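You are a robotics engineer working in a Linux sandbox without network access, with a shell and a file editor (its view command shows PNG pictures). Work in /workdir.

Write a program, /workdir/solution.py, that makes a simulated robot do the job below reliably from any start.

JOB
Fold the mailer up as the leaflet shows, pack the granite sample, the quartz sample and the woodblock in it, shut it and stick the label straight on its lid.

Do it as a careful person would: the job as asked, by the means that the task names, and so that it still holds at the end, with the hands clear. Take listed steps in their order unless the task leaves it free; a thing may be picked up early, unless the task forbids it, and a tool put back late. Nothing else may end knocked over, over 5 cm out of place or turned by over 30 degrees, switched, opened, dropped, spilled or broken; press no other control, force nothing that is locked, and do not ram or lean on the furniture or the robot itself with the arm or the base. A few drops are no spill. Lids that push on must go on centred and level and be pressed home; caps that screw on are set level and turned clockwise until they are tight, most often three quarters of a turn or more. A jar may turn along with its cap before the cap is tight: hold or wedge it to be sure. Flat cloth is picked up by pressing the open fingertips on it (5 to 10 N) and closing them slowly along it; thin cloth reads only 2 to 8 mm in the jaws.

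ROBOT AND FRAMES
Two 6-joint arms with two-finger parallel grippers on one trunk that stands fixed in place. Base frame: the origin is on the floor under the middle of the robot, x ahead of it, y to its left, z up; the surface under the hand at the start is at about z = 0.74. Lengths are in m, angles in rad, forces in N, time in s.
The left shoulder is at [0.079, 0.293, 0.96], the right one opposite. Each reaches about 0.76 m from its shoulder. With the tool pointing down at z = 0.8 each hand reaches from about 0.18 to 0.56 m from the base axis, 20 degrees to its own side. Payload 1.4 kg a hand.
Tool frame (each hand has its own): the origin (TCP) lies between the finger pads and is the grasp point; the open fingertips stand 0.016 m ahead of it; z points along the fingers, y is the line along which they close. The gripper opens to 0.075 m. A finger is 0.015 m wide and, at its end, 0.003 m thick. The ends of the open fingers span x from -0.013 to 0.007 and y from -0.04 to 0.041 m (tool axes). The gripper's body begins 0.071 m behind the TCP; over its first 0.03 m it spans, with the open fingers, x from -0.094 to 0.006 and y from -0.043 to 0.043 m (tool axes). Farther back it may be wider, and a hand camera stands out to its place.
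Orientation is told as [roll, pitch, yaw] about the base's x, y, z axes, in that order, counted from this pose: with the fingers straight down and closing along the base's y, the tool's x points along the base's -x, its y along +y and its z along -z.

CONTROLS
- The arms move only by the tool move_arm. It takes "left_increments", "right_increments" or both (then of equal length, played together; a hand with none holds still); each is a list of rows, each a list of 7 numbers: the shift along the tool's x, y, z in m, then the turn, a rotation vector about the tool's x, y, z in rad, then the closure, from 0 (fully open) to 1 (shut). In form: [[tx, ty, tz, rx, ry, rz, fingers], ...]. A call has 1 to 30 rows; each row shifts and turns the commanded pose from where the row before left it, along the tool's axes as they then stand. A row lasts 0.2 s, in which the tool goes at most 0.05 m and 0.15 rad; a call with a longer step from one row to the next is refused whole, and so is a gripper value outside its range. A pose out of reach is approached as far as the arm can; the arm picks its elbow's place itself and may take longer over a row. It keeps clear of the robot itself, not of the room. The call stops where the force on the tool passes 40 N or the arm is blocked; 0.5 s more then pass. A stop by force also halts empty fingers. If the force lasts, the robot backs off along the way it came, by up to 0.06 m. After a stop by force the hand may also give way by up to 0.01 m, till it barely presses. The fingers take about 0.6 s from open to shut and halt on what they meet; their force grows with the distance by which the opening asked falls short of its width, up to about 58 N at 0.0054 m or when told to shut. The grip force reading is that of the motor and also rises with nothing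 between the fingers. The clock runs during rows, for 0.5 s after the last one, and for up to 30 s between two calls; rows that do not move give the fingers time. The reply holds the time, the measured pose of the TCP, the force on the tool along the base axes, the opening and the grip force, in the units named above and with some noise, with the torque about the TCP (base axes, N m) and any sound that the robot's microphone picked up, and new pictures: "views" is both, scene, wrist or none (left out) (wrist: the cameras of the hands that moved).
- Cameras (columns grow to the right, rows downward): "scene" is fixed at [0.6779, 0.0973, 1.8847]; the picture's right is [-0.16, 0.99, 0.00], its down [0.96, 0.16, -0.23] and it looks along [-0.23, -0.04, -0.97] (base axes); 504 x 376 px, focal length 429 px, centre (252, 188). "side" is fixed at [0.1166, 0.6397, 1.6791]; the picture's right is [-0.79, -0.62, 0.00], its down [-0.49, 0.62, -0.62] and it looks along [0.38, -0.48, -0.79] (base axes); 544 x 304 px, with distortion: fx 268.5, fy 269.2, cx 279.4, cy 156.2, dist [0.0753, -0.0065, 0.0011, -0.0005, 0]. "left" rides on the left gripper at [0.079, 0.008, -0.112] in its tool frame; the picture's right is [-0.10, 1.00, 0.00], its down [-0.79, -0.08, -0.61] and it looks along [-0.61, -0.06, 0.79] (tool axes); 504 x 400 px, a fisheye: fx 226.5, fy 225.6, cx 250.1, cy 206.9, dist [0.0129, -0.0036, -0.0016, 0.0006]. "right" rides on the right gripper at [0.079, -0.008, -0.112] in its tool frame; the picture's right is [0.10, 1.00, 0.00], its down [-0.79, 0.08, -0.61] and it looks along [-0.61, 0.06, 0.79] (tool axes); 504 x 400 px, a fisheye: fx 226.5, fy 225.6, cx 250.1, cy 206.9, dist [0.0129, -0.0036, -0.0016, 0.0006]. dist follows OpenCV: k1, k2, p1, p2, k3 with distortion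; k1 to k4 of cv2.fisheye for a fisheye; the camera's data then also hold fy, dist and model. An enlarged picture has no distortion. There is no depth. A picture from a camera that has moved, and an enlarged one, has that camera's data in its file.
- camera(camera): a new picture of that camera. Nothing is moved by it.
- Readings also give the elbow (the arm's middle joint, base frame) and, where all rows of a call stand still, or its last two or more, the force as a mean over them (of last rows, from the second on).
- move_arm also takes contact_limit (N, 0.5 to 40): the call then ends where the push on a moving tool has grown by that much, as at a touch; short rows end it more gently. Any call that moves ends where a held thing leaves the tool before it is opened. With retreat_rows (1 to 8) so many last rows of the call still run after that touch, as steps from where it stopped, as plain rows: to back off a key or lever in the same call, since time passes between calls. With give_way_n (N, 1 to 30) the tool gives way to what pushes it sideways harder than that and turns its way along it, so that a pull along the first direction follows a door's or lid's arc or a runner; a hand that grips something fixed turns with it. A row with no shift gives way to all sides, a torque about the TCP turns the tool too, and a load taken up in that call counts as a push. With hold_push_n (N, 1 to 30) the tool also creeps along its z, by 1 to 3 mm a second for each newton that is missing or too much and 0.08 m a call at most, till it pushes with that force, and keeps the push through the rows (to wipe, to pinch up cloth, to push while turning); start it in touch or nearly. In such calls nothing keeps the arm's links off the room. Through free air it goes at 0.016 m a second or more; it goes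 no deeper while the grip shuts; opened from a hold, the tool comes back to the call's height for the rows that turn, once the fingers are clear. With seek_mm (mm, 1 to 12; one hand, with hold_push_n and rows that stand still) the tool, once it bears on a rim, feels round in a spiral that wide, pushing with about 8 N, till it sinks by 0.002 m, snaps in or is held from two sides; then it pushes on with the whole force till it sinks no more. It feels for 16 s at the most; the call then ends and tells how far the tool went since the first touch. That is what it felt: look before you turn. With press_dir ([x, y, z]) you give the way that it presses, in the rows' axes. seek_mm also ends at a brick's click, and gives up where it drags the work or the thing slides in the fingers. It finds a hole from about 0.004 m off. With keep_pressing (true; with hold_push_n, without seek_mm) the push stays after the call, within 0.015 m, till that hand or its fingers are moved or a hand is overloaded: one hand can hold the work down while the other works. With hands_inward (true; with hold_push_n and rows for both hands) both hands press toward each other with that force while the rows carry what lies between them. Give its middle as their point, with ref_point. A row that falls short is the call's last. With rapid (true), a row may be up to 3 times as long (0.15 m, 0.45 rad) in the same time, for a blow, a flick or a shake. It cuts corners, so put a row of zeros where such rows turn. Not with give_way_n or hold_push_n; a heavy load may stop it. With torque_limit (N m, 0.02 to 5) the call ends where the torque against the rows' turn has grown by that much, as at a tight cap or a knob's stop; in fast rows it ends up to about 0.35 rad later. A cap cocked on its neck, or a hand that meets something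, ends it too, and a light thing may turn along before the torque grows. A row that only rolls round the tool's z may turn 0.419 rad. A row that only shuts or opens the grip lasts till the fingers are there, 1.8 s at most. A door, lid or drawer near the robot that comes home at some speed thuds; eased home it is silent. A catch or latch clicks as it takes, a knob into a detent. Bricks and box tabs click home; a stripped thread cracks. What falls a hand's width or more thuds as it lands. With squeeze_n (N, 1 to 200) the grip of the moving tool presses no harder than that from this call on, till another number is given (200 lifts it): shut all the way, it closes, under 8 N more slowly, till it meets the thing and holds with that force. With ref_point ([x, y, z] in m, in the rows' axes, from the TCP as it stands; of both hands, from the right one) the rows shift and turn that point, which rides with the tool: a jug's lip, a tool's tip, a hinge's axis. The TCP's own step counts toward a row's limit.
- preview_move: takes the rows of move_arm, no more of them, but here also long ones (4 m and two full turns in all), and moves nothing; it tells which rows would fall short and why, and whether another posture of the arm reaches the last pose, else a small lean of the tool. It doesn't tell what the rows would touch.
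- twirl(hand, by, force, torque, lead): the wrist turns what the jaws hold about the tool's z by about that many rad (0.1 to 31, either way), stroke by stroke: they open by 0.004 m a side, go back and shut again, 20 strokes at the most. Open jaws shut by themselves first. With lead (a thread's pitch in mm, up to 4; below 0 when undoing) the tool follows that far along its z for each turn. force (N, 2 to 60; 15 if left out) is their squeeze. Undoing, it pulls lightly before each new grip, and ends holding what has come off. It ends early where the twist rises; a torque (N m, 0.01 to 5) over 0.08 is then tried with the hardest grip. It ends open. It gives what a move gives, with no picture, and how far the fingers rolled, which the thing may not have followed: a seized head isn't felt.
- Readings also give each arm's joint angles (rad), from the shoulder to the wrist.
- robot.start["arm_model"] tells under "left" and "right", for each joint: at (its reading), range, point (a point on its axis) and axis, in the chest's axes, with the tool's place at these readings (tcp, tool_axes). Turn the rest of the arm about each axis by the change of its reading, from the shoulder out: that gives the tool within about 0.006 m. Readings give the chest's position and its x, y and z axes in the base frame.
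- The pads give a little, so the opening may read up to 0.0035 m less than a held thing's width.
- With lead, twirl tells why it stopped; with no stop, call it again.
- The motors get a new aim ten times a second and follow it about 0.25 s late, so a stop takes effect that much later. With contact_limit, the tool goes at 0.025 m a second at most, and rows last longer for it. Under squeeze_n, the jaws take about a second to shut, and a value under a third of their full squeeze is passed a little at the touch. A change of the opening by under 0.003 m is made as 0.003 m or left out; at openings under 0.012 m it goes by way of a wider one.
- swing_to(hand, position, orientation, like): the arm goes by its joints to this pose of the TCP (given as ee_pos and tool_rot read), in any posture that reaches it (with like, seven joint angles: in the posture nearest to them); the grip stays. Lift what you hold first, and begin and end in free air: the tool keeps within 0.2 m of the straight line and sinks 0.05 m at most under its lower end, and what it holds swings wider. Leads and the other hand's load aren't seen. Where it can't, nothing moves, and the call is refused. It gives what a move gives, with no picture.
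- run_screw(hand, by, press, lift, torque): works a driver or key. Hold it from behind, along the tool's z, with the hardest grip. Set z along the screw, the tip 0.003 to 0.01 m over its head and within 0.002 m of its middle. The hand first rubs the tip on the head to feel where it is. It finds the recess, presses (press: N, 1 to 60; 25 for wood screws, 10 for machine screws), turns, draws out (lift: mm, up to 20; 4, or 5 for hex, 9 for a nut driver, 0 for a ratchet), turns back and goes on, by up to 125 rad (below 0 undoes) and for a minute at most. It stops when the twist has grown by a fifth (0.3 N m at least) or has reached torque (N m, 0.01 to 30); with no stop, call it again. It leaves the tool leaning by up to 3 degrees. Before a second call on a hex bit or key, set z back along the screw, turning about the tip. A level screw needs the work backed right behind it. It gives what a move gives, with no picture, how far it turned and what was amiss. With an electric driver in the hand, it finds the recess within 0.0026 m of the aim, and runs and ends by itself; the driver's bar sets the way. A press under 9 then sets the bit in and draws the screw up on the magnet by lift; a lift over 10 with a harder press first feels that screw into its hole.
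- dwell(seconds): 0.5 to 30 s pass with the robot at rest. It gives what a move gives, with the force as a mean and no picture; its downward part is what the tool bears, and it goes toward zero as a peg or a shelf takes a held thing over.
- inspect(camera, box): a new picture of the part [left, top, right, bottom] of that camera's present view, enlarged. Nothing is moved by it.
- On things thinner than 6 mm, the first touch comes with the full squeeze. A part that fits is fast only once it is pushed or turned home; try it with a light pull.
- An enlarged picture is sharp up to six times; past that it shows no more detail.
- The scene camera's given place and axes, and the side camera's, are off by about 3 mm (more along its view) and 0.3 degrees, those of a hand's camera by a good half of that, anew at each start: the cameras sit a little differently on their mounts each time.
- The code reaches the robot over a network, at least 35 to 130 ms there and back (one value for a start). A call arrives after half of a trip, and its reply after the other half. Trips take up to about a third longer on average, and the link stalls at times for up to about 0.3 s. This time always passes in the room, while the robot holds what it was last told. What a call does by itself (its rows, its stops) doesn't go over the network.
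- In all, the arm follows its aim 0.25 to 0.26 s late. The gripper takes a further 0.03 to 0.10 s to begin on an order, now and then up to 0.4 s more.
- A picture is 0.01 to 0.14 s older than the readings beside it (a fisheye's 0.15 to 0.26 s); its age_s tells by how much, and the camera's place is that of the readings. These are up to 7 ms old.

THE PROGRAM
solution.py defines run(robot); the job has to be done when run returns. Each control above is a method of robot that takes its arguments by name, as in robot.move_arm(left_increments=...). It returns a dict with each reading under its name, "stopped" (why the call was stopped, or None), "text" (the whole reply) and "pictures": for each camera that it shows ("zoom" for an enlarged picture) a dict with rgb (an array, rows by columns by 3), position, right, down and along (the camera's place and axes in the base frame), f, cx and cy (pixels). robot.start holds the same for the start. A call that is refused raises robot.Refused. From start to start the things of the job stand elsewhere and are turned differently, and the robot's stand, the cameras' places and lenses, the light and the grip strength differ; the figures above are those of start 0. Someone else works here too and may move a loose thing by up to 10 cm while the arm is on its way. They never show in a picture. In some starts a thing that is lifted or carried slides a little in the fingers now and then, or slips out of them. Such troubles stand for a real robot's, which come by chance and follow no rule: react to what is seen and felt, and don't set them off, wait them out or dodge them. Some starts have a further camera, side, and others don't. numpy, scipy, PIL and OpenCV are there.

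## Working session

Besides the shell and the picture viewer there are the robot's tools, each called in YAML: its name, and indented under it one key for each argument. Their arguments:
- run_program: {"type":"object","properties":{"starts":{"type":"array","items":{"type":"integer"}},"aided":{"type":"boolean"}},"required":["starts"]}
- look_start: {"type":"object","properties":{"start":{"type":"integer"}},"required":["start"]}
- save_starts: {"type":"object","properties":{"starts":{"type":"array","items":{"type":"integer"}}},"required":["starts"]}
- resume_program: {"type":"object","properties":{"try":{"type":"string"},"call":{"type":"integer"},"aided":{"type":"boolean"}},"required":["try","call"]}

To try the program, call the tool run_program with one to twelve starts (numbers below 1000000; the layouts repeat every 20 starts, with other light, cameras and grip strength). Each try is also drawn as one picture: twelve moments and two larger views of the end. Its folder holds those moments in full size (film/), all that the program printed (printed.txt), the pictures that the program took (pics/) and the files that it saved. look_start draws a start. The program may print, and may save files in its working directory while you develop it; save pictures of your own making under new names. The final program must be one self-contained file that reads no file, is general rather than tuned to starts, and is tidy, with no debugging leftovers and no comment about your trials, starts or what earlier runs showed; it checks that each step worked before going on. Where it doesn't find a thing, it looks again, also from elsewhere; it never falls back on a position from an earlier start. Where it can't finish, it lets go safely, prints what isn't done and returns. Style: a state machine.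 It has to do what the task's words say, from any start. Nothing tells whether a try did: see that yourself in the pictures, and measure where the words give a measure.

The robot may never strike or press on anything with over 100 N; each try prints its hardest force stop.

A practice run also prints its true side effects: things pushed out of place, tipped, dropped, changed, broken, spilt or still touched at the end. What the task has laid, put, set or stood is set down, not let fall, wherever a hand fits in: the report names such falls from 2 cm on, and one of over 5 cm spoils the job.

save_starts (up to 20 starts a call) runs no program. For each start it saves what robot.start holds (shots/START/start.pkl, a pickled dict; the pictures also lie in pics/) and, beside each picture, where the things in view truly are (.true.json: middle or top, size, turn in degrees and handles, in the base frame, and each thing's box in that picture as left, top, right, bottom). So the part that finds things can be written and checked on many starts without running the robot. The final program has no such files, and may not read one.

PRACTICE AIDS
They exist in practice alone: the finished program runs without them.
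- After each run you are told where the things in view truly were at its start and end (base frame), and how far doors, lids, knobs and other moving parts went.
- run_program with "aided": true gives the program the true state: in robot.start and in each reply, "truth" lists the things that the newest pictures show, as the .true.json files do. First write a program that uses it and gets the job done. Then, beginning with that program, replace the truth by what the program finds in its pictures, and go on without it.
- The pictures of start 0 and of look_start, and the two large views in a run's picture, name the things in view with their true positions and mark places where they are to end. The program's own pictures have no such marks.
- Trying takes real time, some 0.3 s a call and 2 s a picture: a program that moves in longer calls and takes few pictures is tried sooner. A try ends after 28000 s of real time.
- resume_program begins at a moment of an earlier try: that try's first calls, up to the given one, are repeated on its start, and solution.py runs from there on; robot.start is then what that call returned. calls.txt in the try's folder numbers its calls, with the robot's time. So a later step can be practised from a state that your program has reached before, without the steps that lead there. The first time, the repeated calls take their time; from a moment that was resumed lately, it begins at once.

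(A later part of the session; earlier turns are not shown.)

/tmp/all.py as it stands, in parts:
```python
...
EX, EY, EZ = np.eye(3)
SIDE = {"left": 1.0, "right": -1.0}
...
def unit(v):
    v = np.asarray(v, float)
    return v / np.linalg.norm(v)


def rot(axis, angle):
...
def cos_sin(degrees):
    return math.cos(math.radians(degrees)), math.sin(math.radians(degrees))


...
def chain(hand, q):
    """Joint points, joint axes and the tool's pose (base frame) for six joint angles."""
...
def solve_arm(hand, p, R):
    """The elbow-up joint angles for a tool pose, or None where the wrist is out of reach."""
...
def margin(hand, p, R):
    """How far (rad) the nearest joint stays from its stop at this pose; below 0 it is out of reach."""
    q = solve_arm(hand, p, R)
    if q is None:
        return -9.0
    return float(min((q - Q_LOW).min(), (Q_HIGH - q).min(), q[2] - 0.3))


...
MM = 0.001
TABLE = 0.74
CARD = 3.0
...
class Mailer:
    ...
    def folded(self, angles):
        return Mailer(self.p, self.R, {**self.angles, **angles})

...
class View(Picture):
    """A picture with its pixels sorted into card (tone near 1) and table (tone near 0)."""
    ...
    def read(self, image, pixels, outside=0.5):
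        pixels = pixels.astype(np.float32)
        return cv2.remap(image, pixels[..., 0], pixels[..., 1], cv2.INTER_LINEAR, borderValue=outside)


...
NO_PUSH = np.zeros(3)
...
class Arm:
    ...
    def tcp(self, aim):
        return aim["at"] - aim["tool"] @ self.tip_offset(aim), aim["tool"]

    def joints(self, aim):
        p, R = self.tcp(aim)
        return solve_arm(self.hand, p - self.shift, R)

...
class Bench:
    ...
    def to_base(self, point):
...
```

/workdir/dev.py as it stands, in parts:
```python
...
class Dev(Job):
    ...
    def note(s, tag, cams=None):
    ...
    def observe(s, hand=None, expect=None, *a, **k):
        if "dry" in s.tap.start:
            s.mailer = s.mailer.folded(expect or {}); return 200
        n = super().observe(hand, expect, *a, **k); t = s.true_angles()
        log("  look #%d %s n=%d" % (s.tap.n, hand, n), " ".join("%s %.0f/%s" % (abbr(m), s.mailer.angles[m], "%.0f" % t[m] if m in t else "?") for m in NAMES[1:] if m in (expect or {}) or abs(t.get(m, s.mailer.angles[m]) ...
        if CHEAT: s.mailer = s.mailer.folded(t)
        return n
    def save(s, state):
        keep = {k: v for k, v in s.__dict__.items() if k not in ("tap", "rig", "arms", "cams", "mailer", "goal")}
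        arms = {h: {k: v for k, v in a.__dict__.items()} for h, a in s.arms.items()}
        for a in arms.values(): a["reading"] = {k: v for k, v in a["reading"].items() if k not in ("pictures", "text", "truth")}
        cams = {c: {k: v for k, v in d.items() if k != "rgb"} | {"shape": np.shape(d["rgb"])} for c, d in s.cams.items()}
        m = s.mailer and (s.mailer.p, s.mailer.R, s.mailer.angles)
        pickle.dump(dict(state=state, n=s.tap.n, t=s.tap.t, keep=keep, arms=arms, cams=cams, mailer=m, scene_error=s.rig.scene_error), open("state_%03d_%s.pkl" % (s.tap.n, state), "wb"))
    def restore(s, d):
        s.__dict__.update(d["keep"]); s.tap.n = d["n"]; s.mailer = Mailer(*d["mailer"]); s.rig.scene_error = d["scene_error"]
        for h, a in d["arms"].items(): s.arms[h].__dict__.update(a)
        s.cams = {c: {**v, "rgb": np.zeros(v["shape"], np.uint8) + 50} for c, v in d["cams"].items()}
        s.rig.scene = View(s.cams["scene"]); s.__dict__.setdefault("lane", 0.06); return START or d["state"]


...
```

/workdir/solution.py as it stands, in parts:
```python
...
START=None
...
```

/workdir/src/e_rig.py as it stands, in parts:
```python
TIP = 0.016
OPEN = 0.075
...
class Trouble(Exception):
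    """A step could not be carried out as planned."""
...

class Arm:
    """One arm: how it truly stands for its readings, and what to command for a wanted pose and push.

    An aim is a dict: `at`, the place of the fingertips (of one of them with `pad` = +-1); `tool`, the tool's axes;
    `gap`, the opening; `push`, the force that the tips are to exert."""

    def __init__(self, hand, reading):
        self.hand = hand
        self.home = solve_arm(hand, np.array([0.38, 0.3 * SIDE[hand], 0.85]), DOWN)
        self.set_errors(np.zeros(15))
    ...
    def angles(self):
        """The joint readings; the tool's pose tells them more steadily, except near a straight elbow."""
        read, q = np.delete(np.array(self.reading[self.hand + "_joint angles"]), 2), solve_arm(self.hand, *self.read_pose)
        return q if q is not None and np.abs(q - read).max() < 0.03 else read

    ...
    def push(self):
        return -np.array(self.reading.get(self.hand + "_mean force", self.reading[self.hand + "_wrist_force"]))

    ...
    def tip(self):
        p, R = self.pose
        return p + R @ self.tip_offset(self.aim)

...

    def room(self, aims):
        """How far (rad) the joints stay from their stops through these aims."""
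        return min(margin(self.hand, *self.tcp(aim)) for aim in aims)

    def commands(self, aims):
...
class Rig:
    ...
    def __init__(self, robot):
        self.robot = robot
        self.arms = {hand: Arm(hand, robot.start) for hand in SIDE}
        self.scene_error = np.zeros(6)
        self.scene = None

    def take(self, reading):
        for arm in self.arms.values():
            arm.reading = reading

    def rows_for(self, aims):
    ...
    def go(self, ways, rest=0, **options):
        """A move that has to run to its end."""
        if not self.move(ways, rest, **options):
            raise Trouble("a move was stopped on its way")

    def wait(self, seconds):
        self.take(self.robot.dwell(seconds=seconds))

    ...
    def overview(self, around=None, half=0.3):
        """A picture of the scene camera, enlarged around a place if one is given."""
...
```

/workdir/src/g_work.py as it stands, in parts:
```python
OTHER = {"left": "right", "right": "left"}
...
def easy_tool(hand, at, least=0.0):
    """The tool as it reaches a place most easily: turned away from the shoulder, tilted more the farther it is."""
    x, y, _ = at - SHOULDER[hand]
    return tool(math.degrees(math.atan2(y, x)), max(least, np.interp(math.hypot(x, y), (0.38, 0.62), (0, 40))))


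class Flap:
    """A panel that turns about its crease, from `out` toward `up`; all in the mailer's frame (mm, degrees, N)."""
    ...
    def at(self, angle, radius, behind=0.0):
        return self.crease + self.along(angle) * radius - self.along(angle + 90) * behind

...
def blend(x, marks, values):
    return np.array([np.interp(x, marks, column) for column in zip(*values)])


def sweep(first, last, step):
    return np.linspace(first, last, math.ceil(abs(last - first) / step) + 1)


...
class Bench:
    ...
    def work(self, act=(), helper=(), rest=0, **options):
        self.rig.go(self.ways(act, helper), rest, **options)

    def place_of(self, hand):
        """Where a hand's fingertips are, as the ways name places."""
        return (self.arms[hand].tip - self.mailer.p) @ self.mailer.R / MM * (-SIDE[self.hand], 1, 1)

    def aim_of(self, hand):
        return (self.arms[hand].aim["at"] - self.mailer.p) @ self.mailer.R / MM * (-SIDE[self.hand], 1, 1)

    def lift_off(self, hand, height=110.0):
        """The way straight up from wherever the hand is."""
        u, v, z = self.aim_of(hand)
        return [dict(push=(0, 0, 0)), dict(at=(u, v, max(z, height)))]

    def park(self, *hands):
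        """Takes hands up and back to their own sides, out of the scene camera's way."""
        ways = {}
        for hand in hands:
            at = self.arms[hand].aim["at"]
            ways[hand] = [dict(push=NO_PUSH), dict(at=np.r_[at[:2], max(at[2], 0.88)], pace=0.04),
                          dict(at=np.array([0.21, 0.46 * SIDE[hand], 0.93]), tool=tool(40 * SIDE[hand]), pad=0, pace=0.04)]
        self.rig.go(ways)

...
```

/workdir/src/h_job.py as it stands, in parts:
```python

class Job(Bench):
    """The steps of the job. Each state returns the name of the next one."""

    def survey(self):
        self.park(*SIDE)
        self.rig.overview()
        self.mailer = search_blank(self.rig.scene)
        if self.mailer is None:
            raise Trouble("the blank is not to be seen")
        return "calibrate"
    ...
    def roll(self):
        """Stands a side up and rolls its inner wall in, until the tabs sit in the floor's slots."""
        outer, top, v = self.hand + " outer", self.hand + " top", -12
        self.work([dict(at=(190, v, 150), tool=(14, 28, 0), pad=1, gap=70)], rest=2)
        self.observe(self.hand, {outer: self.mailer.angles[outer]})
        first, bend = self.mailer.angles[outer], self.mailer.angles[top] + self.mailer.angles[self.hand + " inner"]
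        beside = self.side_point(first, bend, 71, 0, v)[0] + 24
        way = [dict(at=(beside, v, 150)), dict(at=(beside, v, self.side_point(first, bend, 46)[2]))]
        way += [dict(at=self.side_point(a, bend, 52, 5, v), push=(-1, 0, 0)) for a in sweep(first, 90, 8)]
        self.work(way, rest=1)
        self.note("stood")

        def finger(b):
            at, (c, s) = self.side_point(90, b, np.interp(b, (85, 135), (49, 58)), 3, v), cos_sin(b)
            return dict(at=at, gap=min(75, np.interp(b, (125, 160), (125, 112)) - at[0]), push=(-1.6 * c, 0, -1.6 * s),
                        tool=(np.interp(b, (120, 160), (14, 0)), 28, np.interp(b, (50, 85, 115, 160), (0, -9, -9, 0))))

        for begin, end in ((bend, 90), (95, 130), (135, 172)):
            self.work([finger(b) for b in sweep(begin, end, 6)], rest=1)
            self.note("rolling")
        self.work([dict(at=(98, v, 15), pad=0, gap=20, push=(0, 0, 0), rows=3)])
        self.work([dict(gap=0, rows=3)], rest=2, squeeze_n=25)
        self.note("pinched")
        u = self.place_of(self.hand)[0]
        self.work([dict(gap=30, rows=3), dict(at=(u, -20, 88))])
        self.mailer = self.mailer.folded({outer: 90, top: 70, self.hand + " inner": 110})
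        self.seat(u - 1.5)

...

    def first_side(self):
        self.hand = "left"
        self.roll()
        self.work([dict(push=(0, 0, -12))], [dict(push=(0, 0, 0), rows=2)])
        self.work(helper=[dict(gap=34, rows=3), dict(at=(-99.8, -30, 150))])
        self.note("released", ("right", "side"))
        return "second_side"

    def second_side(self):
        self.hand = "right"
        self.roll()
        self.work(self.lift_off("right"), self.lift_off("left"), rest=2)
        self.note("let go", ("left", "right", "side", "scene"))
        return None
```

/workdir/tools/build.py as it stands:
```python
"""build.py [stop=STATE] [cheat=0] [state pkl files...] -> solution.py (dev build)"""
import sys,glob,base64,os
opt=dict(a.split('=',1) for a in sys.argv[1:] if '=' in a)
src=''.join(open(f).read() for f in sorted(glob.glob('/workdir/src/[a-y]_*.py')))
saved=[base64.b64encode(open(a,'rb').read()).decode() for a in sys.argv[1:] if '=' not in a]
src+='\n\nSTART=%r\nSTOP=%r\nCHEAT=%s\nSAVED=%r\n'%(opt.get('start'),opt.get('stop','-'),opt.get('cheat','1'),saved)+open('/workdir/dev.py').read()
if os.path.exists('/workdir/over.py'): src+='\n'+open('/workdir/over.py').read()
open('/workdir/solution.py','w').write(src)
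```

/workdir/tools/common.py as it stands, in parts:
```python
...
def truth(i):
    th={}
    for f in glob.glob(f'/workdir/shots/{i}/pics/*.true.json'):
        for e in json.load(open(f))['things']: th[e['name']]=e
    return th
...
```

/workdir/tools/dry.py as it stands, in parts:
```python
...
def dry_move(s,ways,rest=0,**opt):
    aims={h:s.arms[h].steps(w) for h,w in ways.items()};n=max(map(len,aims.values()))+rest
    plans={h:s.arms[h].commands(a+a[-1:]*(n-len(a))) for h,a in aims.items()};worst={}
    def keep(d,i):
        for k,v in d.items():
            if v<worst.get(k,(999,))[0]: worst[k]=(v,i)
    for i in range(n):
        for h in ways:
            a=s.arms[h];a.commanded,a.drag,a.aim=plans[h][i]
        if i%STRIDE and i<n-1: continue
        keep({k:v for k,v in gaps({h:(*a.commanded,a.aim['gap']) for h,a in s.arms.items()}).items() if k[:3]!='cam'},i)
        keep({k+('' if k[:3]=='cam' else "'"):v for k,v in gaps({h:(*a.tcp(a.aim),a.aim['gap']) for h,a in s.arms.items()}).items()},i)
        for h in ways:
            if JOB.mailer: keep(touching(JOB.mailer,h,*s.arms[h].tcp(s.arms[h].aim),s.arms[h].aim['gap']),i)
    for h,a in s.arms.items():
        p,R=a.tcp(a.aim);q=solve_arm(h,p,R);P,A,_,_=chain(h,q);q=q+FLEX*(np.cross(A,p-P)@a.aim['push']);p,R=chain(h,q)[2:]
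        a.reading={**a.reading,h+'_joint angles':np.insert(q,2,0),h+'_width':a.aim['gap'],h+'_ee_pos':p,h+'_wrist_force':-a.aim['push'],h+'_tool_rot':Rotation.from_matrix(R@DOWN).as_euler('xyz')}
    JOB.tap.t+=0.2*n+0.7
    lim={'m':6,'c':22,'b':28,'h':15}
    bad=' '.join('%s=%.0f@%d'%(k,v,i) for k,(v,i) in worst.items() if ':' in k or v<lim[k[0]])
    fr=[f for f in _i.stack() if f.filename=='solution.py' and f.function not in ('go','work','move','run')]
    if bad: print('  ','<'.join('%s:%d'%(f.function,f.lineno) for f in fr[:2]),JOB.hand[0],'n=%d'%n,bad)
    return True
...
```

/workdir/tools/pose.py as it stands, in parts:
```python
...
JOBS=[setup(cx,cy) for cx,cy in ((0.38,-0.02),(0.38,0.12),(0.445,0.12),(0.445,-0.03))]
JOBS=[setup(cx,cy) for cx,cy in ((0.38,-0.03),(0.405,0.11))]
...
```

View /workdir/view/a.png

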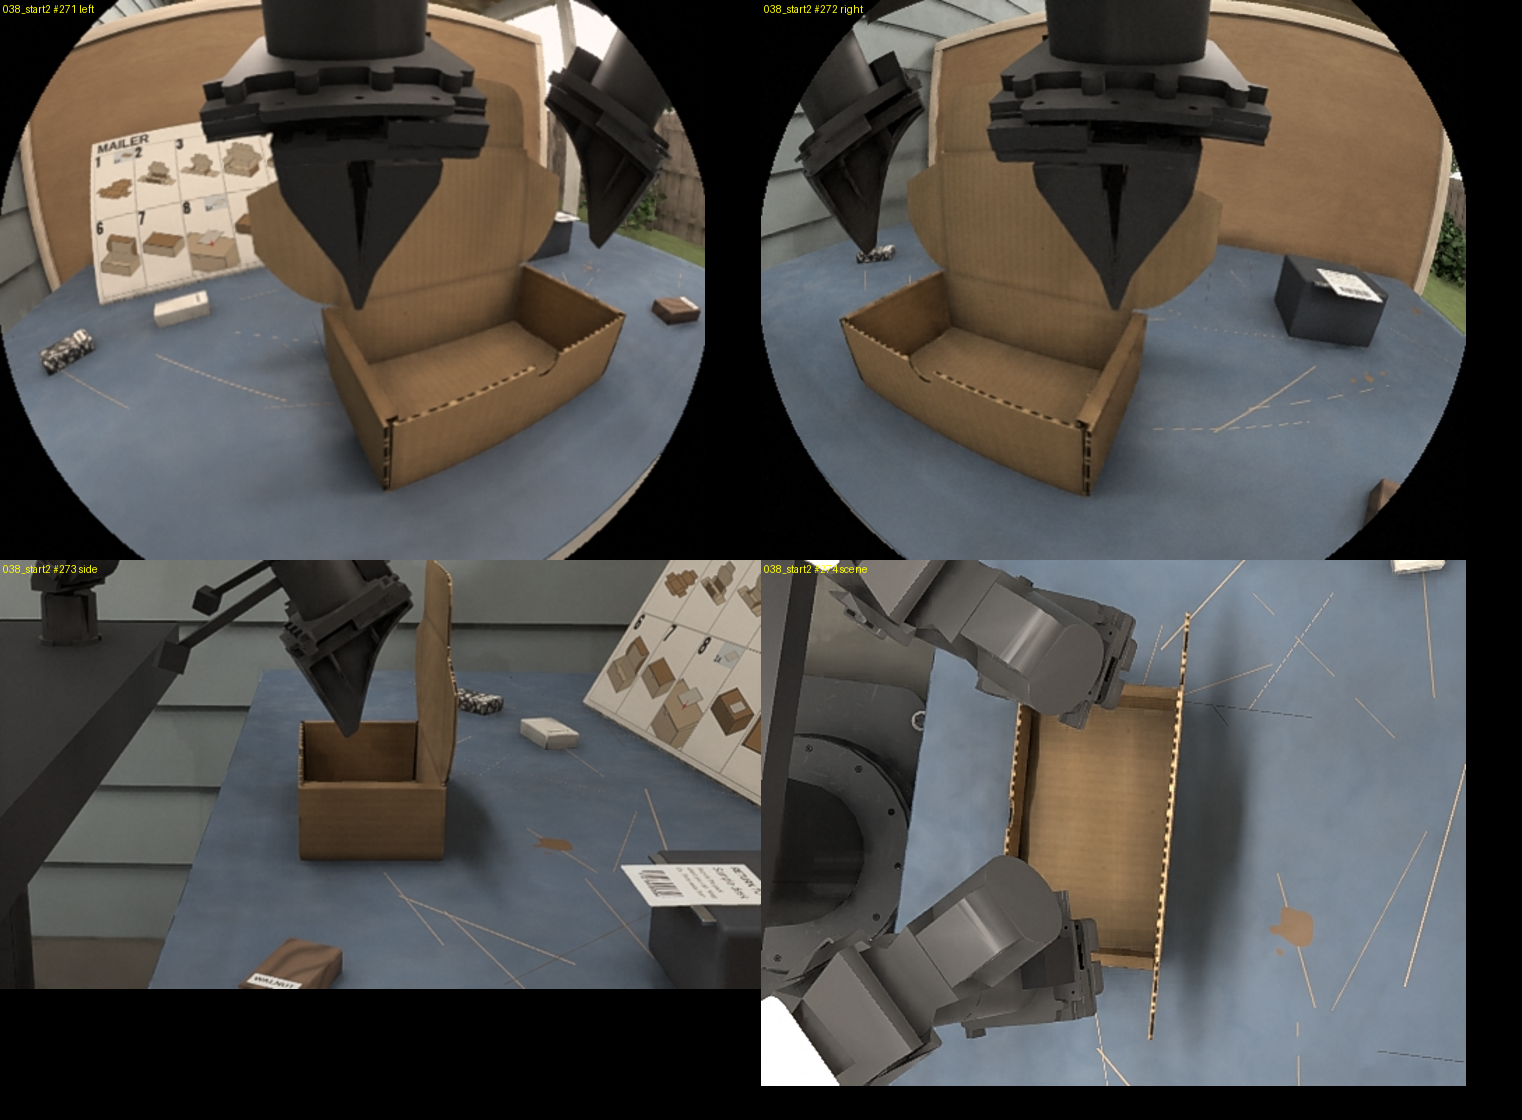

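```bash
cd /workdir; git mv 2>/dev/null; mv src/h_job.py src/h_fold.py; python - <<'E'
s=open('src/h_fold.py').read()
s=s.replace('class Job(Bench):\n    """The steps of the job. Each state returns the name of the next one."""','class Folding(Bench):\n    """The states that make a tray of the blank. Each returns the name of the next one."""')
a=s.index('        for begin, end in ((bend, 90), (95, 130)'); b=s.index('    def first_side')
s=s[:a]+'''        self.work([finger(b) for b in sweep(bend, 172, 6)] + [dict(at=(98, v, 22), pad=0, gap=22, push=(0, 0, 0), rows=3)], rest=1)
        self.note("rolled")
        clicks = self.rig.clicks
        self.work([dict(at=(99, v, 20), gap=14, push=(0, 0, -3)), dict(rows=2), dict(at=(99, v, 17), gap=8.3, push=(0, 0, -6)),
                   dict(at=(99, v, 14), rows=3), dict(at=(99, v, 11), push=(0, 0, -13), rows=3)], rest=2)
        self.note("pinched")
        u = self.place_of(self.hand)[0]
        self.work([dict(gap=12), dict(rows=2), dict(gap=30, push=(0, 0, 0), rows=2), dict(at=(u, -20, 88))])
        self.press_on(self.hand, (u - 2.5, -14, 70), 15, (12, 32, 0))
        self.note("seated")
        if self.rig.clicks == clicks:
            raise Trouble(f"the {self.hand} side's tabs do not click home")
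        self.mailer = self.mailer.folded({outer: 90, top: 85, self.hand + " inner": 95})

'''+s[b:]
s=s.replace('''        self.note("let go", ("left", "right", "side", "scene"))
        return None''','''        return "pack"''')
open('src/h_fold.py','w').write(s)

s=open('src/e_rig.py').read()
s=s.replace('''        self.scene = None

    def take(self, reading):
''','''        self.scene = None
        self.clicks = 0

    def take(self, reading):
        self.clicks += str(reading.get("heard")).count("click")
''')
open('src/e_rig.py','w').write(s)

s=open('src/g_work.py').read()
s=s.replace('''    def park(self, *hands):''','''    def press_on(self, hand, spot, push, pose):
        """Sets a hand's shut fingertips down on a narrow spot; what it misses from just above is made up for."""
        role, spot = "act" if hand == self.hand else "helper", np.array(spot, float)
        over = dict(at=(*spot[:2], max(self.aim_of(hand)[2], spot[2] + 15)), tool=pose, gap=0, pad=0, push=(0, 0, 0))
        self.work(**{role: [over, dict(at=spot + (0, 0, 10), pace=15)]}, rest=2)
        spot -= (self.place_of(hand) - self.aim_of(hand)) * (1, 1, 0)
        self.work(**{role: [dict(at=spot - (0, 0, 1), pace=4), dict(push=(0, 0, -push), rows=3)]}, rest=2)

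    def park(self, *hands):''')
open('src/g_work.py','w').write(s)
E
cat > src/i_pack.py <<'E'


BLOCK = np.array([0.072, 0.04, 0.018])
BERTHS = (-52, 0, 52)


class Packing(Folding):
    """The states that put the samples into the tray."""

    def grasp_for(self, hand, block):
        """The best way to take a block by its long sides: the room left in the joints, the heading and the tilt."""
        options = []
        for heading in math.degrees(block[2]) + np.array([0, 180]):
            for tilt in (30, 34, 38):
                aims = [dict(at=np.r_[block[:2], z], tool=tool(heading, tilt), pad=0, gap=0) for z in (TABLE, TABLE + 0.09)]
                options.append((min(self.arms[hand].room(aims), 0.3) - tilt / 1000, heading, tilt))
        return max(options)

    def pick(self, hand, block):
        """Takes a block up from the table. Returns the hand's tilt and how high above the table its tips were."""
        arm, (_, heading, tilt) = self.arms[hand], self.grasp_for(hand, block)
        self.rig.go({hand: [dict(at=np.r_[arm.aim["at"][:2], max(arm.aim["at"][2], TABLE + 0.11)]),
                            dict(at=np.r_[block[:2], TABLE + 0.11], tool=tool(heading, tilt), gap=OPEN, pad=0),
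                            dict(at=np.r_[block[:2], TABLE + 0.045])]}, rest=2)
        block = self.sight_block(hand, block)
        _, heading, tilt = self.grasp_for(hand, block)
        miss = arm.tip - arm.aim["at"]
        self.rig.go({hand: [dict(at=np.r_[block[:2], TABLE + 0.04] - miss, tool=tool(heading, tilt)),
                            dict(at=np.r_[block[:2], TABLE + 0.008] - miss, pace=0.008), dict(rows=1),
                            dict(gap=0.03, rows=4)]}, rest=2, squeeze_n=200)
        self.note("gripped")
        if not 0.035 < arm.width < 0.044:
            raise Trouble("the sample is not in the jaws")
        return tilt, (arm.tip[2] - TABLE) / MM

    def stow(self, berth, tilt, height):
        """Sets the held block down on the tray's floor."""
        arm, lean = self.arms[self.hand], -7 * np.sign(berth)
        weight = (0, 0, 1.0)
        self.rig.go({self.hand: [dict(at=np.r_[arm.tip[:2], TABLE + 0.1], pace=0.02, push=EZ)]}, carrying=True)
        self.work([dict(at=(berth, 0, 100), tool=(0, tilt, lean), push=weight, pace=22)], rest=2, carrying=True)
        self.observe(self.hand)
        self.work([dict(at=(berth, 2, 45), pace=15)], rest=2, carrying=True)
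        spot = np.array([berth, 2, CARD + height]) - (self.place_of(self.hand) - self.aim_of(self.hand)) * (1, 1, 0)
        self.work([dict(at=spot, pace=6), dict(push=(0, 0, -2), rows=2)], rest=1, carrying=True)
        self.note("set down")
        self.work([dict(gap=47, push=(0, 0, 0), rows=2), dict(rows=2), dict(at=(*spot[:2], 30), pace=10), dict(at=(berth, -10, 110))])
        self.note("stowed")

    def pack(self):
        self.park(*SIDE)
        free = list(BERTHS)
        for block in sorted(self.find_blocks(), key=lambda b: -b[1]):
            self.hand = "left" if block[1] > self.mailer.p[1] else "right"
            berth = free.pop(0 if self.hand == "left" else -1) * -SIDE[self.hand]
            self.stow(berth, *self.pick(self.hand, block))
            self.park(self.hand)
        return "wings"
E
cat > src/j_lid.py <<'E'


class Closing(Packing):
    """The states that bend the lid's flaps and shut it."""

    def steady(self):
        """The helper presses on the top of its side wall, leaning well away from the lid."""
        self.work(helper=[dict(at=(-103, -25, 120), tool=(-20, 22, -28), gap=0, pad=0)], rest=2)
        self.observe(OTHER[self.hand])
        self.press_on(OTHER[self.hand], (-101, -25, 69), 16, (-20, 22, -28))
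        self.note("hold")

    def wing(self):
        """The shut fingertips come from the side and swing the wing round until it nearly meets the lid."""
        def finger(a, behind=4.0, force=1.7):
            flap = Flap((92, 59 - 6 * cos_sin(a)[0] * bool(force), 120), (1, 0, 0), 54.5, (0, -1, 0))
            heading, tilt, roll = blend(a, (0, 60, 110, 165), [(90, 58, -20), (80, 58, -10), (50, 56, 0), (10, 56, 0)])
            return dict(at=flap.at(a, 42, behind), tool=tool(heading, tilt) @ rot(EZ, math.radians(roll)), push=flap.push(a, 0, force))

        first = finger(0, 22, 0)
        self.work([dict(first, at=first["at"] + (45, -30, 10), gap=0, pad=0), dict(at=first["at"] + (45, 0, 0)), first])
        for begin, end in ((0, 45), (54, 99), (108, 162)):
            self.work([finger(a) for a in sweep(begin, end, 9)], rest=1)
            self.note("wing")
        self.rig.wait(8)
        self.work([finger(a, force=0) for a in sweep(162, 75, 22)] + [dict(at=(140, -10, 130))], rest=2)
        self.note("wing bent", (self.hand, "side"))
        self.mailer = self.mailer.folded({self.hand + " wing": 90})

    def wings(self):
        for self.hand in ("left", "right"):
            self.steady()
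            self.wing()
            if self.hand == "left":
                self.work(helper=self.lift_off("right", 120))
        return "tuck"

    @staticmethod
    def tuck_flap(lid, u=0.0):
        """The tuck flap for a lid shut by so many degrees; its angle counts from upright."""
        crease = Flap((u, 59, 64.5), (0, 0, 1), 114.4, (0, -1, 0)).at(lid, 114.4)
        return Flap(crease, (0, 0, 1), 57.6, (0, -1, 0))

    def tuck(self):
        """The tuck flap is taken by its corner and cranked over."""
        self.hand = "right"

        def grip(angle, out=0.0):
            lid = min(8, angle / 2)
            pose = rot(EY, -math.radians(lid + angle)) @ tool(90, 55)
            return dict(at=self.tuck_flap(lid, 62).at(lid + angle, 28) + out * rot(EZ, math.pi / 2) @ -pose[:, 2], tool=pose)

        self.work([dict(at=(170, 20, 200)), dict(grip(0, 60), gap=70, pad=0), dict(grip(0), pace=15), dict(gap=0, rows=4)], rest=2, squeeze_n=200)
        self.note("gripped", (self.hand, "side"))
        for begin, end in ((0, 45), (50, 98)):
            self.work([grip(a) for a in sweep(begin, end, 6)], rest=1)
            self.note("cranked", (self.hand, "side"))
        self.rig.wait(3)
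        self.work([grip(a) for a in sweep(98, 60, 8)] + [dict(gap=30, rows=3), grip(60, 55)], rest=1)
        self.note("tuck bent", (self.hand, "side"))
        self.mailer = self.mailer.folded({"tuck": 55})
        return "shut"

    def shut(self):
        """One push on the tuck flap bends it on, takes the lid along and leads the flap in behind the front wall."""
        self.hand = "right"

        def finger(lid, tuck, behind=4.0, force=0.0):
            flap = self.tuck_flap(lid, 10)
            return dict(at=flap.at(lid + tuck, 36, behind), push=flap.push(lid + tuck, 0, force),
                        tool=(30, np.interp(lid + tuck, (70, 160), (38, 52)), 0))

        first = finger(5, 55, 22)
        self.work([dict(at=(130, -10, 255), gap=0), first], rest=1)
        self.note("over")
        for path in (((5, 55), (8, 70), (10, 85), (16, 98)), ((25, 104), (35, 108), (45, 110), (53, 110)), ((60, 110), (65, 108), (69, 104))):
            self.work([dict(finger(*p, force=np.interp(p[1], (55, 100), (0, 3.8))), rows=3) for p in path], rest=1)
            self.note("pushed", (self.hand, "side"))
        self.work([dict(at=(10, -85, 90), push=(0, 0, 0)), dict(at=(10, -70, 150))], rest=2)
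        self.note("let go", (self.hand, "side"))
        self.work([dict(at=(10, -30, 150), tool=(30, 25, 0)), dict(at=(10, -42, 66), pace=6), dict(push=(0, 0, -6), rows=2)], rest=2)
        self.note("pressed", (self.hand, "side"))
        self.rig.wait(10)
        self.work(self.lift_off("right"), self.lift_off("left"), rest=2)
        self.note("shut", ("right", "side", "scene"))
        return None
E
cat > src/k_label.py <<'E'


class Job(Closing):
    """The states that put the label on."""
E
python - <<'E'
s=open('/workdir/dev.py').read()
s=s.replace('''    def save(s, state):''','''    def true_blocks(s):
        return [np.r_[e["centre"][:2], math.radians(e["yaw"] + 90)] for n, e in s.tap.truth.items() if n.endswith("sample") or n == "woodblock"]
    def find_blocks(s):
        if "dry" in s.tap.start: return [np.array([.54, .474, -.8]), np.array([.45, .324, .3]), np.array([.342, -.261, 1.2])]
        s.rig.overview(); return s.true_blocks()
    def sight_block(s, hand, block): return block
    def save(s, state):''')
s=s.replace('''        s.rig.scene = View(s.cams["scene"]); s.__dict__.setdefault("lane", 0.06); return START or d["state"]''','''        s.rig.scene = View(s.cams["scene"]); s.__dict__.setdefault("lane", 0.06); return d["state"] if d["state"] and not START else START''')
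open('/workdir/dev.py','w').write(s)
E
python tools/build.py; BOX="fron:88 back:89 lfe:90 rfe:90 lbe:90 rbe:90 lo:90 ro:90 lt:85 rt:85 li:95 ri:95"; echo "$BOX" > /tmp/box; python tools/dry.py pack 0.395,-0.03 0.395,0.11 $BOX
```

```text
-- 0.395,-0.03Traceback (most recent call last):
  File "/workdir/tools/dry.py", line 80, in <module>
    t=job.tap.t;name=state;state=getattr(job,state)();print(name,'%.0f s'%(job.tap.t-t))
                                 ~~~~~~~~~~~~~~~~~~^^
  File "solution.py", line 1203, in pack
  File "solution.py", line 1180, in pick
Trouble: the sample is not in the jaws
```

```bash
cd /workdir; sed -i "s/h+'_width':a.aim\['gap'\]/h+'_width':0.04 if abs(a.aim['gap']-0.03)<1e-6 else a.aim['gap']/; s/    JOB.tap.t+=0.2\*n+0.7/    JOB.tap.t+=0.2*n+0.7;s.clicks+=1/" tools/dry.py;  python tools/dry.py pack 0.395,-0.03 0.395,0.11 $(cat /tmp/box)
```

```text
-- 0.395,-0.03
   stow:1188<pack:1203 l n=24 l:tuck=-4@18
   stow:1188<pack:1203 l n=19 l:tuck=-2@10
pack 75 s
   press_on:801<steady:1215 l n=6 r:rw=1@4
   press_on:803<steady:1215 l n=8 r:rw=-3@2 r:rfe=3@2 r:ro=-1@2 r:rt=-1@2 r:ri=2@2
   wing:1226<wings:1238 l n=27 l:lw=-0@26
   wing:1228<wings:1238 l n=7 l:lw=-4@0
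   wings:1240 l n=5 r:rfe=3@0 r:ro=-1@0 r:rt=-1@0 r:ri=2@0 r:rw=-3@0
   press_on:803<steady:1215 r n=8 l:lw=-2@2 l:lfe=3@2 l:lo=-1@2 l:lt=-1@2 l:li=2@2
   wing:1226<wings:1238 r n=19 mr=2@14 mr'=-4@14 r:rw=-0@18
   wing:1228<wings:1238 r n=7 r:rw=-4@0
wings -74 s
   tuck:1258 r n=19 r:tuck=-6@16
   tuck:1261 r n=17 r:tuck=-6@0
   tuck:1261 r n=18 mr=2@16 mr'=-47@16 bodyr'=27@14 r:rw=1@16
   tuck:1264 r n=20 mr=2@8 bodyr=26@2 mr'=-47@0 bodyr'=28@2 r:rw=1@0
tuck 1 s
   shut:1279 r n=19 r:tuck=1@18
   shut:1282 r n=13 r:tuck=-4@2
   shut:1282 r n=10 r:fron=-1@8
   shut:1284 r n=7 bodyr=25@2 bodyr'=23@2
   shut:1286 r n=25 r:tuck=-7@14
   shut:1289 r n=7 l:lfe=3@0 l:lo=-1@0 l:lt=-1@0 l:li=2@0 l:lw=-2@0 r:tuck=-4@2
shut -3 s
-- 0.395,0.11
   stow:1188<pack:1203 l n=18 l:lw=0@10 l:tuck=-9@12
   pick:1169<pack:1203 l n=16 l:lw=0@14
   pick:1175<pack:1203 l n=12 l:lw=0@0
   stow:1188<pack:1203 l n=13 l:lw=-3@2 l:lid=-1@4 l:tuck=-9@4
pack 73 s
   press_on:801<steady:1215 l n=6 r:rw=1@4
   press_on:803<steady:1215 l n=8 r:rw=-3@2 r:rfe=3@2 r:ro=-1@2 r:rt=-1@2 r:ri=2@2
   wing:1226<wings:1238 l n=27 ml=2@20 ml'=-24@22 l:lw=-0@26
   wing:1228<wings:1238 l n=7 ml=2@0 ml'=-13@0 l:lw=-4@0
   wings:1240 l n=5 r:rfe=3@0 r:ro=-1@0 r:rt=-1@0 r:ri=2@0 r:rw=-3@0
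   press_on:803<steady:1215 r n=8 l:lw=-2@2 l:lfe=3@2 l:lo=-1@2 l:lt=-1@2 l:li=2@2
   wing:1226<wings:1238 r n=17 r:rw=-0@16
   wing:1228<wings:1238 r n=7 r:rw=-4@0
wings -72 s
   tuck:1258 r n=19 r:tuck=-6@16
   tuck:1261 r n=13 r:tuck=-6@0
   tuck:1261 r n=16 mr=2@12 mr'=-25@14 r:rw=1@14
   tuck:1264 r n=17 mr=2@0 mr'=-25@0 r:rw=1@0
tuck 0 s
   shut:1279 r n=18 r:tuck=1@16
   shut:1282 r n=13 r:tuck=-4@2
   shut:1282 r n=10 r:fron=-1@8
   shut:1284 r n=7 bodyr=25@2 bodyr'=23@2
   shut:1286 r n=25 r:tuck=-7@14
   shut:1289 r n=7 l:lfe=3@0 l:lo=-1@0 l:lt=-1@0 l:li=2@0 l:lw=-2@0 r:tuck=-4@2
shut -2 s
```

```bash
cd /workdir; cat > /tmp/s.py <<'E'
exec(open('/workdir/tools/pose.py').read())
def qs(job,pt):
    a=job.arms[job.hand];aim={'pad':0,'push':NO_PUSH,'gap':0.0,**job.to_base(pt)};q=a.joints(aim)
    return (-99,None) if q is None else (math.degrees(margin(job.hand,*a.tcp(aim))),np.degrees(q).round().astype(int))
for flip in (0,1):
  for d in (30,45,55,70):
    out=[]
    for j in JOBS:
      for j.hand in ('right','left'):
        ms=[]
        for angle in (0,30,60,98):
            lid=min(8,angle/2);pose=rot(EY,-math.radians(lid+angle))@(tool(-90,-d) if flip else tool(90,d))
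            ms.append(qs(j,dict(at=j.tuck_flap(lid,62).at(lid+angle,28),tool=pose))[0])
        out.append(np.round(ms).astype(int))
    print(flip,d,*out)
for pose,at in (((0,5,60),(134,70,120)),((0,12,60),(134,70,120)),((0,15,58),(116,20,120)),((0,40,45),(80,20,120)),((0,56,20),(50,45,120))):
    print(pose,[qs(j,dict(at=at,tool=pose)) for j in JOBS for j.hand in ('right','left')])
E
python /tmp/s.py
```

```text
0 30 [ 23  44  16 -55] [ 24  52  25 -43] [  7  64  45 -24] [ 15  41  11 -62]
0 45 [ 33  38  12 -55] [ 39  43  20 -43] [ 37  59  37 -25] [ 18  35  12 -59]
0 55 [ 35  36  12 -52] [ 38  39  18 -41] [ 42  54  30 -23] [ 19  29  15 -54]
0 70 [ 19  26  16 -41] [ 24  35  18 -33] [ 30  45  22 -17] [ 13  14  13 -50]
1 30 [ 15  14  13 -54] [  5   6  16 -46] [ -4  -1  13 -28] [ 19  28  16 -53]
1 45 [ 18  18  18 -44] [  6   9  19 -37] [ -5   2  15 -22] [ 21  35  24 -43]
1 55 [ 19  20  23 -35] [  5  10  19 -29] [ -9   2  16 -16] [ 21  29  25 -37]
1 70 [ 18  20  22 -23] [ -4   6  18 -16] [-21  -3  15  -4] [ 16  14  10 -34]
(0, 5, 60) [(27.87408325075588, array([-3, 44, 88, 48, 30, -6])), (28.827170345170785, array([ 5, 41, 94, 31, 31, 10])), (32.23286386879675, array([15, 46, 86, 20, 34, 27])), (12.67262604981343, array([-13,  58,  64,  75,  31, -25]))]
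(0, 12, 60) [(27.50443073435876, array([-3, 40, 95, 38, 30, -6])), (29.472923205980283, array([  5,  38, 100,  22,  31,  10])), (33.96794810004542, array([15, 43, 93, 11, 36, 26])), (21.721386626098635, array([-13,  52,  72,  66,  30, -26]))]
(0, 15, 58) [(29.97158837287383, array([  0,  27, 115,  23,  32,   0])), (33.49548261112818, array([  9,  26, 119,   7,  35,  16])), (39.41847601936084, array([ 20,  33, 110,  -2,  41,  30])), (28.896347815467266, array([-12,  38,  97,  50,  31, -23]))]
(0, 40, 45) [(35.48967477805748, array([ 12,  11, 140, -18,  53,  11])), (38.518979727122485, array([ 23,  14, 136, -22,  61,  20])), (52.86138004615138, array([ 32,  24, 122, -21,  69,  26])), (40.85321294425537, array([ -3,  14, 132,  -3,  43,  -4]))]
(0, 56, 20) [(32.23793621806383, array([ 32,   9, 143, -30,  97,  18])), (41.12858187733896, array([ 41,  16, 134, -27, 105,  22])), (60.82537270233449, array([ 48,  28, 114, -19, 110,  26])), (29.886269196521667, array([ 16,   8, 145, -31,  83,   9]))]
```

```bash
cd /workdir; python - <<'E'
s=open('src/j_lid.py').read()
s=s.replace("tool=(-20, 22, -28), gap","tool=(-10, 36, -28), gap").replace("16, (-20, 22, -28))","16, (-10, 36, -28))")
s=s.replace('''            heading, tilt, roll = blend(a, (0, 60, 110, 165), [(90, 58, -20), (80, 58, -10), (50, 56, 0), (10, 56, 0)])
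            return dict(at=flap.at(a, 42, behind), tool=tool(heading, tilt) @ rot(EZ, math.radians(roll)), push=flap.push(a, 0, force))
''','''            return dict(at=flap.at(a, 41, behind + np.interp(a, (0, 70), (5, 0))), push=flap.push(a, 0, force),
                        tool=blend(a, (0, 60, 110, 165), [(0, 4, 60), (0, 12, 58), (0, 40, 45), (0, 58, 20)]))
''').replace("def finger(a, behind=4.0, force=1.7)","def finger(a, behind=3.0, force=1.7)")
s=s.replace('''        def grip(angle, out=0.0):
            lid = min(8, angle / 2)
            pose = rot(EY, -math.radians(lid + angle)) @ tool(90, 55)
            return dict(at=self.tuck_flap(lid, 62).at(lid + angle, 28) + out * rot(EZ, math.pi / 2) @ -pose[:, 2], tool=pose)
''','''        def grip(angle, out=0.0, force=0.0):
            lid = np.interp(angle, (0, 50, 90), (0, 0, -15))
            pose = rot(EY, -math.radians(lid + angle)) @ tool(90, 48)
            at = self.tuck_flap(lid, 58).at(lid + angle, 26) - out * rot(EZ, math.pi / 2) @ pose[:, 2]
            return dict(at=at, tool=pose, push=(0, force * (1.2 - lid / 12), 0))
''')
s=s.replace("((0, 45), (50, 98))","((0, 45), (50, 90))").replace("[grip(a) for a in sweep(begin, end, 6)]","[grip(a, force=1) for a in sweep(begin, end, 6)]")
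s=s.replace("[grip(a) for a in sweep(98, 60, 8)] + [dict(gap=30, rows=3), grip(60, 55)]","[grip(a) for a in sweep(90, 50, 8)] + [dict(gap=30, rows=3), grip(50, 55)]")
s=s.replace('{"tuck": 55}','{"tuck": 48}').replace("finger(5, 55, 22)","finger(3, 48, 22)").replace("(((5, 55), (8, 70), (10, 85), (16, 98))","(((3, 48), (8, 66), (10, 82), (16, 98))").replace("(55, 100), (0, 3.8)","(48, 92), (0, 3.8)")
open('src/j_lid.py','w').write(s)
s=open('src/i_pack.py').read()
s=s.replace('''        self.work([dict(at=(berth, 0, 100), tool=(0, tilt, lean), push=weight, pace=22)], rest=2, carrying=True)
''','''        self.work([dict(at=(215, -20, 100), tool=(0, tilt, 0), push=weight, pace=22),
                   dict(at=(berth, -8, 100), tool=(0, tilt, lean), pace=22)], rest=2, carrying=True)
''')
s=s.replace("dict(at=(berth, -10, 110))])","dict(at=(berth, -10, 110)), dict(at=(190, -40, 130))])")
open('src/i_pack.py','w').write(s)
E
python tools/build.py;  python tools/dry.py pack 0.395,-0.03 0.395,0.06 $(cat /tmp/box)
```

```text
-- 0.395,-0.03
pack 78 s
   press_on:803<steady:1216 l n=8 r:ro=-2@2 r:rt=-2@2 r:rfe=2@2 r:ri=1@2
   wing:1229<wings:1239 l n=8 l:lw=-4@2
   wing:1229<wings:1239 l n=7 l:lw=1@0
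   wing:1232<wings:1239 l n=15 l:lw=2@10
   wings:1241 l n=5 r:rfe=2@0 r:ro=-2@0 r:rt=-2@0 r:ri=1@0
   press_on:803<steady:1216 r n=8 l:lo=-2@2 l:lt=-2@2 l:lfe=2@2 l:li=1@2
   wing:1229<wings:1239 r n=8 r:rw=-4@2
   wing:1229<wings:1239 r n=9 r:rw=1@0
wings -77 s
   tuck:1260 r n=25 r:tuck=-6@22
   tuck:1263 r n=18 r:tuck=-6@0
   tuck:1263 r n=10 r:lid=-2@8 r:tuck=-3@8
   tuck:1266 r n=17 r:lid=-2@0 r:tuck=-3@0
tuck 0 s
   shut:1281 r n=16 r:tuck=2@12
   shut:1284 r n=13 r:tuck=-4@2
   shut:1284 r n=10 r:fron=-1@8
   shut:1286 r n=7 bodyr=25@2 bodyr'=23@2
   shut:1288 r n=25 r:tuck=-7@14
   shut:1291 r n=7 l:lfe=2@0 l:lo=-2@0 l:lt=-2@0 l:li=1@0 r:tuck=0@2
shut -2 s
-- 0.395,0.06
pack 77 s
   press_on:803<steady:1216 l n=8 r:ro=-2@2 r:rt=-2@2 r:rfe=2@2 r:ri=1@2
   wing:1229<wings:1239 l n=8 l:lw=-4@2
   wing:1229<wings:1239 l n=11 l:lw=1@0
   wing:1232<wings:1239 l n=17 l:lw=2@12
   wings:1241 l n=5 r:rfe=2@0 r:ro=-2@0 r:rt=-2@0 r:ri=1@0
   press_on:803<steady:1216 r n=8 l:lo=-2@2 l:lt=-2@2 l:lfe=2@2 l:li=1@2
   wing:1229<wings:1239 r n=8 r:rw=-4@2
   wing:1229<wings:1239 r n=7 r:rw=1@0
   wing:1232<wings:1239 r n=15 r:rw=2@10
wings -76 s
   tuck:1260 r n=25 r:tuck=-6@22
   tuck:1263 r n=12 r:tuck=-6@0
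   tuck:1263 r n=9 r:tuck=-3@8 r:lid=-2@8
   tuck:1266 r n=16 r:lid=-2@0 r:tuck=-3@0
tuck 0 s
   shut:1281 r n=15 r:tuck=2@10
   shut:1284 r n=13 r:tuck=-4@2
   shut:1284 r n=10 r:fron=-1@8
   shut:1286 r n=7 bodyr=25@2 bodyr'=23@2
   shut:1288 r n=25 r:tuck=-7@14
   shut:1291 r n=7 l:lfe=2@0 l:lo=-2@0 l:lt=-2@0 l:li=1@0 r:tuck=0@2
shut -2 s
```

```bash
cd /workdir; python - <<'E'
s=open('src/e_rig.py').read()
s=s.replace('''class Arm:
    """One arm''','''def hand_skin():
    """Points on the hand (tool frame, fingers shut), and which finger's opening moves each of them."""
    points = [(x, side * y, h, side) for h, back, thick in ((0, 5, 2), (12, 16, 5), (30, 33, 9), (52, 54, 19), (68, 94, 26))
              for x in np.linspace(-back, 7, 2 + back // 18) for y in (0, thick) for side in (-1, 1)]
    points += [(x, y, h, 0) for x in np.linspace(-96, 7, 6) for y in np.linspace(-43, 43, 5) for h in (80, 105)]
    points += [(30 * c - 44, 30 * s, h, 0) for c, s in map(cos_sin, range(0, 360, 45)) for h in (125, 145, 165)]
    points += [(x, y, h, 0) for x in (20, 45, 72, 104) for y in (-19, 19) for h in (122, 154)]
    points = np.array(points, float)
    return np.c_[points[:, :2] * MM, TIP - points[:, 2] * MM], points[:, 3]


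SKIN, SKIN_FINGER = hand_skin()


class Box:
    """An upright box that the arms have to keep off."""

    def __init__(self, middle, size, yaw=0.0):
        self.middle, self.half, self.R = np.array(middle, float), np.array(size) / 2, rot(EZ, yaw)

    def distance(self, points):
        beyond = np.abs((points - self.middle) @ self.R) - self.half
        return np.linalg.norm(np.maximum(beyond, 0), axis=-1) + np.minimum(beyond.max(-1), 0)


TRUNK = Box((0, 0, 0.865), (0.28, 0.8, 0.07))


class Arm:
    """One arm''')
s=s.replace('''    def room(self, aims):
        """How far (rad) the joints stay from their stops through these aims."""
        return min(margin(self.hand, *self.tcp(aim)) for aim in aims)
''','''    def leeway(self, aim, boxes=()):
        """How far (m) the arm stays from the boxes and the trunk at this aim; ten degrees to a joint's stop count as 0.01."""
        p, R = self.tcp(aim)
        room = margin(self.hand, p, R) / 17.5
        if room <= 0:
            return room
        joints = chain(self.hand, solve_arm(self.hand, p, R))[0]
        arm = np.r_[np.linspace(joints[2], joints[3], 6), joints[4:]]
        skin = p + (SKIN + np.outer(SKIN_FINGER, EY) * aim["gap"] / 2) @ R.T
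        return min(room, *(min(box.distance(skin).min(), box.distance(arm).min() - 0.045) for box in (TRUNK, *boxes)))
''')
open('src/e_rig.py','w').write(s)
s=open('src/i_pack.py').read()
a=s.index('    def grasp_for'); b=s.index('    def pick(')
s=s[:a]+'''    def in_the_way(self, block=None):
        """All that stands on the table, but for this block."""
        boxes = [Box((*b[:2], TABLE + BLOCK[2] / 2), BLOCK, b[2]) for b in self.blocks
                 if block is None or np.linalg.norm(b[:2] - block[:2]) > 0.03]
        if self.mailer.angles["back"] > 45:
            boxes += [Box(self.mailer.at(0, 0, 34), (0.21, 0.124, 0.068), self.mailer.yaw),
                      Box(self.mailer.at(0, 59, 150), (0.296, 0.024, 0.176), self.mailer.yaw)]
        return boxes + self.fixtures

    def grasp_for(self, hand, block, boxes):
        """The best way to take a block by its long sides: its merit, the heading and the tilt."""
        options = []
        for heading in math.degrees(block[2]) + np.array([0, 180]):
            for tilt in (30, 34, 38):
                aims = [dict(at=np.r_[block[:2], TABLE + z], tool=tool(heading, tilt), pad=0, gap=0.07) for z in (0.007, 0.05, 0.1)]
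                options.append((min(0.025, *(self.arms[hand].leeway(aim, boxes) for aim in aims)) - tilt * 1e-4, heading, tilt))
        return max(options)

    def hover(self, hand, spot, height, pose, gap):
        arm = self.arms[hand]
        self.rig.go({hand: [dict(at=np.r_[arm.aim["at"][:2], max(arm.aim["at"][2], TABLE + 0.1)], push=NO_PUSH),
                            dict(at=np.r_[spot[:2], TABLE + 0.1], tool=pose, gap=gap, pad=0),
                            dict(at=np.r_[spot[:2], TABLE + height])]}, rest=2)

    def draw_near(self, hand, block):
        """Slides a block that cannot be taken where it lies to a better place, with the fingertips pressed on it."""
        boxes, options = self.in_the_way(block), []
        for bearing in range(0, 360, 20):
            for far in (0.04, 0.08, 0.12, 0.16):
                path = block[:2] + np.outer(np.linspace(0.3, 1, 6), cos_sin(bearing)) * far
                free = min(box.distance(np.c_[path, np.full(6, TABLE)]).min() for box in boxes) - 0.045
                if min(free, path[-1, 0] - self.edge - 0.06) > 0:
                    options.append((self.grasp_for(hand, np.r_[path[-1], block[2]], boxes)[0] - 0.03 * far, *path[-1]))
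        if not options:
            raise Trouble("there is no room to take a sample")
        top = TABLE + BLOCK[2]
        pose = easy_tool(hand, np.r_[block[:2], top], 12)
        self.hover(hand, block, 0.05, pose, 0.0)
        block = self.sight_block(hand, block)
        start, goal = np.r_[block[:2], top + 0.002], np.r_[max(options)[1:], top + 0.002]
        self.rig.go({hand: [dict(at=start + 0.012 * EZ), dict(at=start, pace=0.004), dict(push=-4 * EZ, rows=2),
                            dict(push=3 * unit(goal - start) - 4 * EZ), dict(at=goal, pace=0.01), dict(push=-4 * EZ, rows=2),
                            dict(push=NO_PUSH, rows=2), dict(at=goal + 0.04 * EZ)]})
        self.note("drawn")

'''+s[b:]
a=s.index('        arm, (_, heading, tilt)'); b=s.index('        miss = arm.tip')
s=s[:a]+'''        arm, boxes = self.arms[hand], self.in_the_way(block)
        self.hover(hand, block, 0.045, tool(*self.grasp_for(hand, block, boxes)[1:]), OPEN)
        block = self.sight_block(hand, block)
        _, heading, tilt = self.grasp_for(hand, block, boxes)
'''+s[b:]
a=s.index('    def pack(self)')
s=s[:a]+'''    def pack(self):
        """Packs one sample, the one that is easiest to take."""
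        self.park(*SIDE)
        self.blocks = self.find_blocks()
        hands = ["left" if block[1] > self.mailer.p[1] else "right" for block in self.blocks]
        merits = [self.grasp_for(hand, block, self.in_the_way(block))[0] for hand, block in zip(hands, self.blocks)]
        self.hand, block = hands[np.argmax(merits)], self.blocks[np.argmax(merits)]
        if max(merits) < 0.005:
            self.draw_near(self.hand, block)
            return "pack"
        berth = self.berths[0 if self.hand == "left" else -1]
        self.stow(berth * -SIDE[self.hand], *self.pick(self.hand, block))
        self.berths.remove(berth)
        return "pack" if self.berths else "wings"
'''
open('src/i_pack.py','w').write(s)
s=open('src/g_work.py').read()
s=s.replace('''        self.hand = "right"

    def to_base''','''        self.hand = "right"
        self.blocks, self.fixtures, self.berths = [], [], list(BERTHS)

    def to_base''')
open('src/g_work.py','w').write(s)
s=open('dev.py').read()
s=s.replace('''        s.rig.overview(); return s.true_blocks()''','''        s.rig.overview(); return [b for b in s.true_blocks() if np.linalg.norm(b[:2] - s.mailer.p[:2]) > 0.09]''')
s=s.replace('''np.array([.342, -.261, 1.2])]''','''np.array([.342, -.261, 1.2])][:len(s.berths)]''')
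s=s.replace('''if k not in ("tap", "rig", "arms", "cams", "mailer", "goal")}''','''if k not in ("tap", "rig", "arms", "cams", "mailer", "goal", "fixtures")}''')
open('dev.py','w').write(s)
E
python tools/build.py;  python tools/dry.py pack 0.395,0.06 $(cat /tmp/box) stop=wings; python tools/build.py runs/038_start2/state_275_None.pkl start=pack
```

```text
-- 0.395,0.06
pack 24 s
pack 26 s
pack 27 s
```

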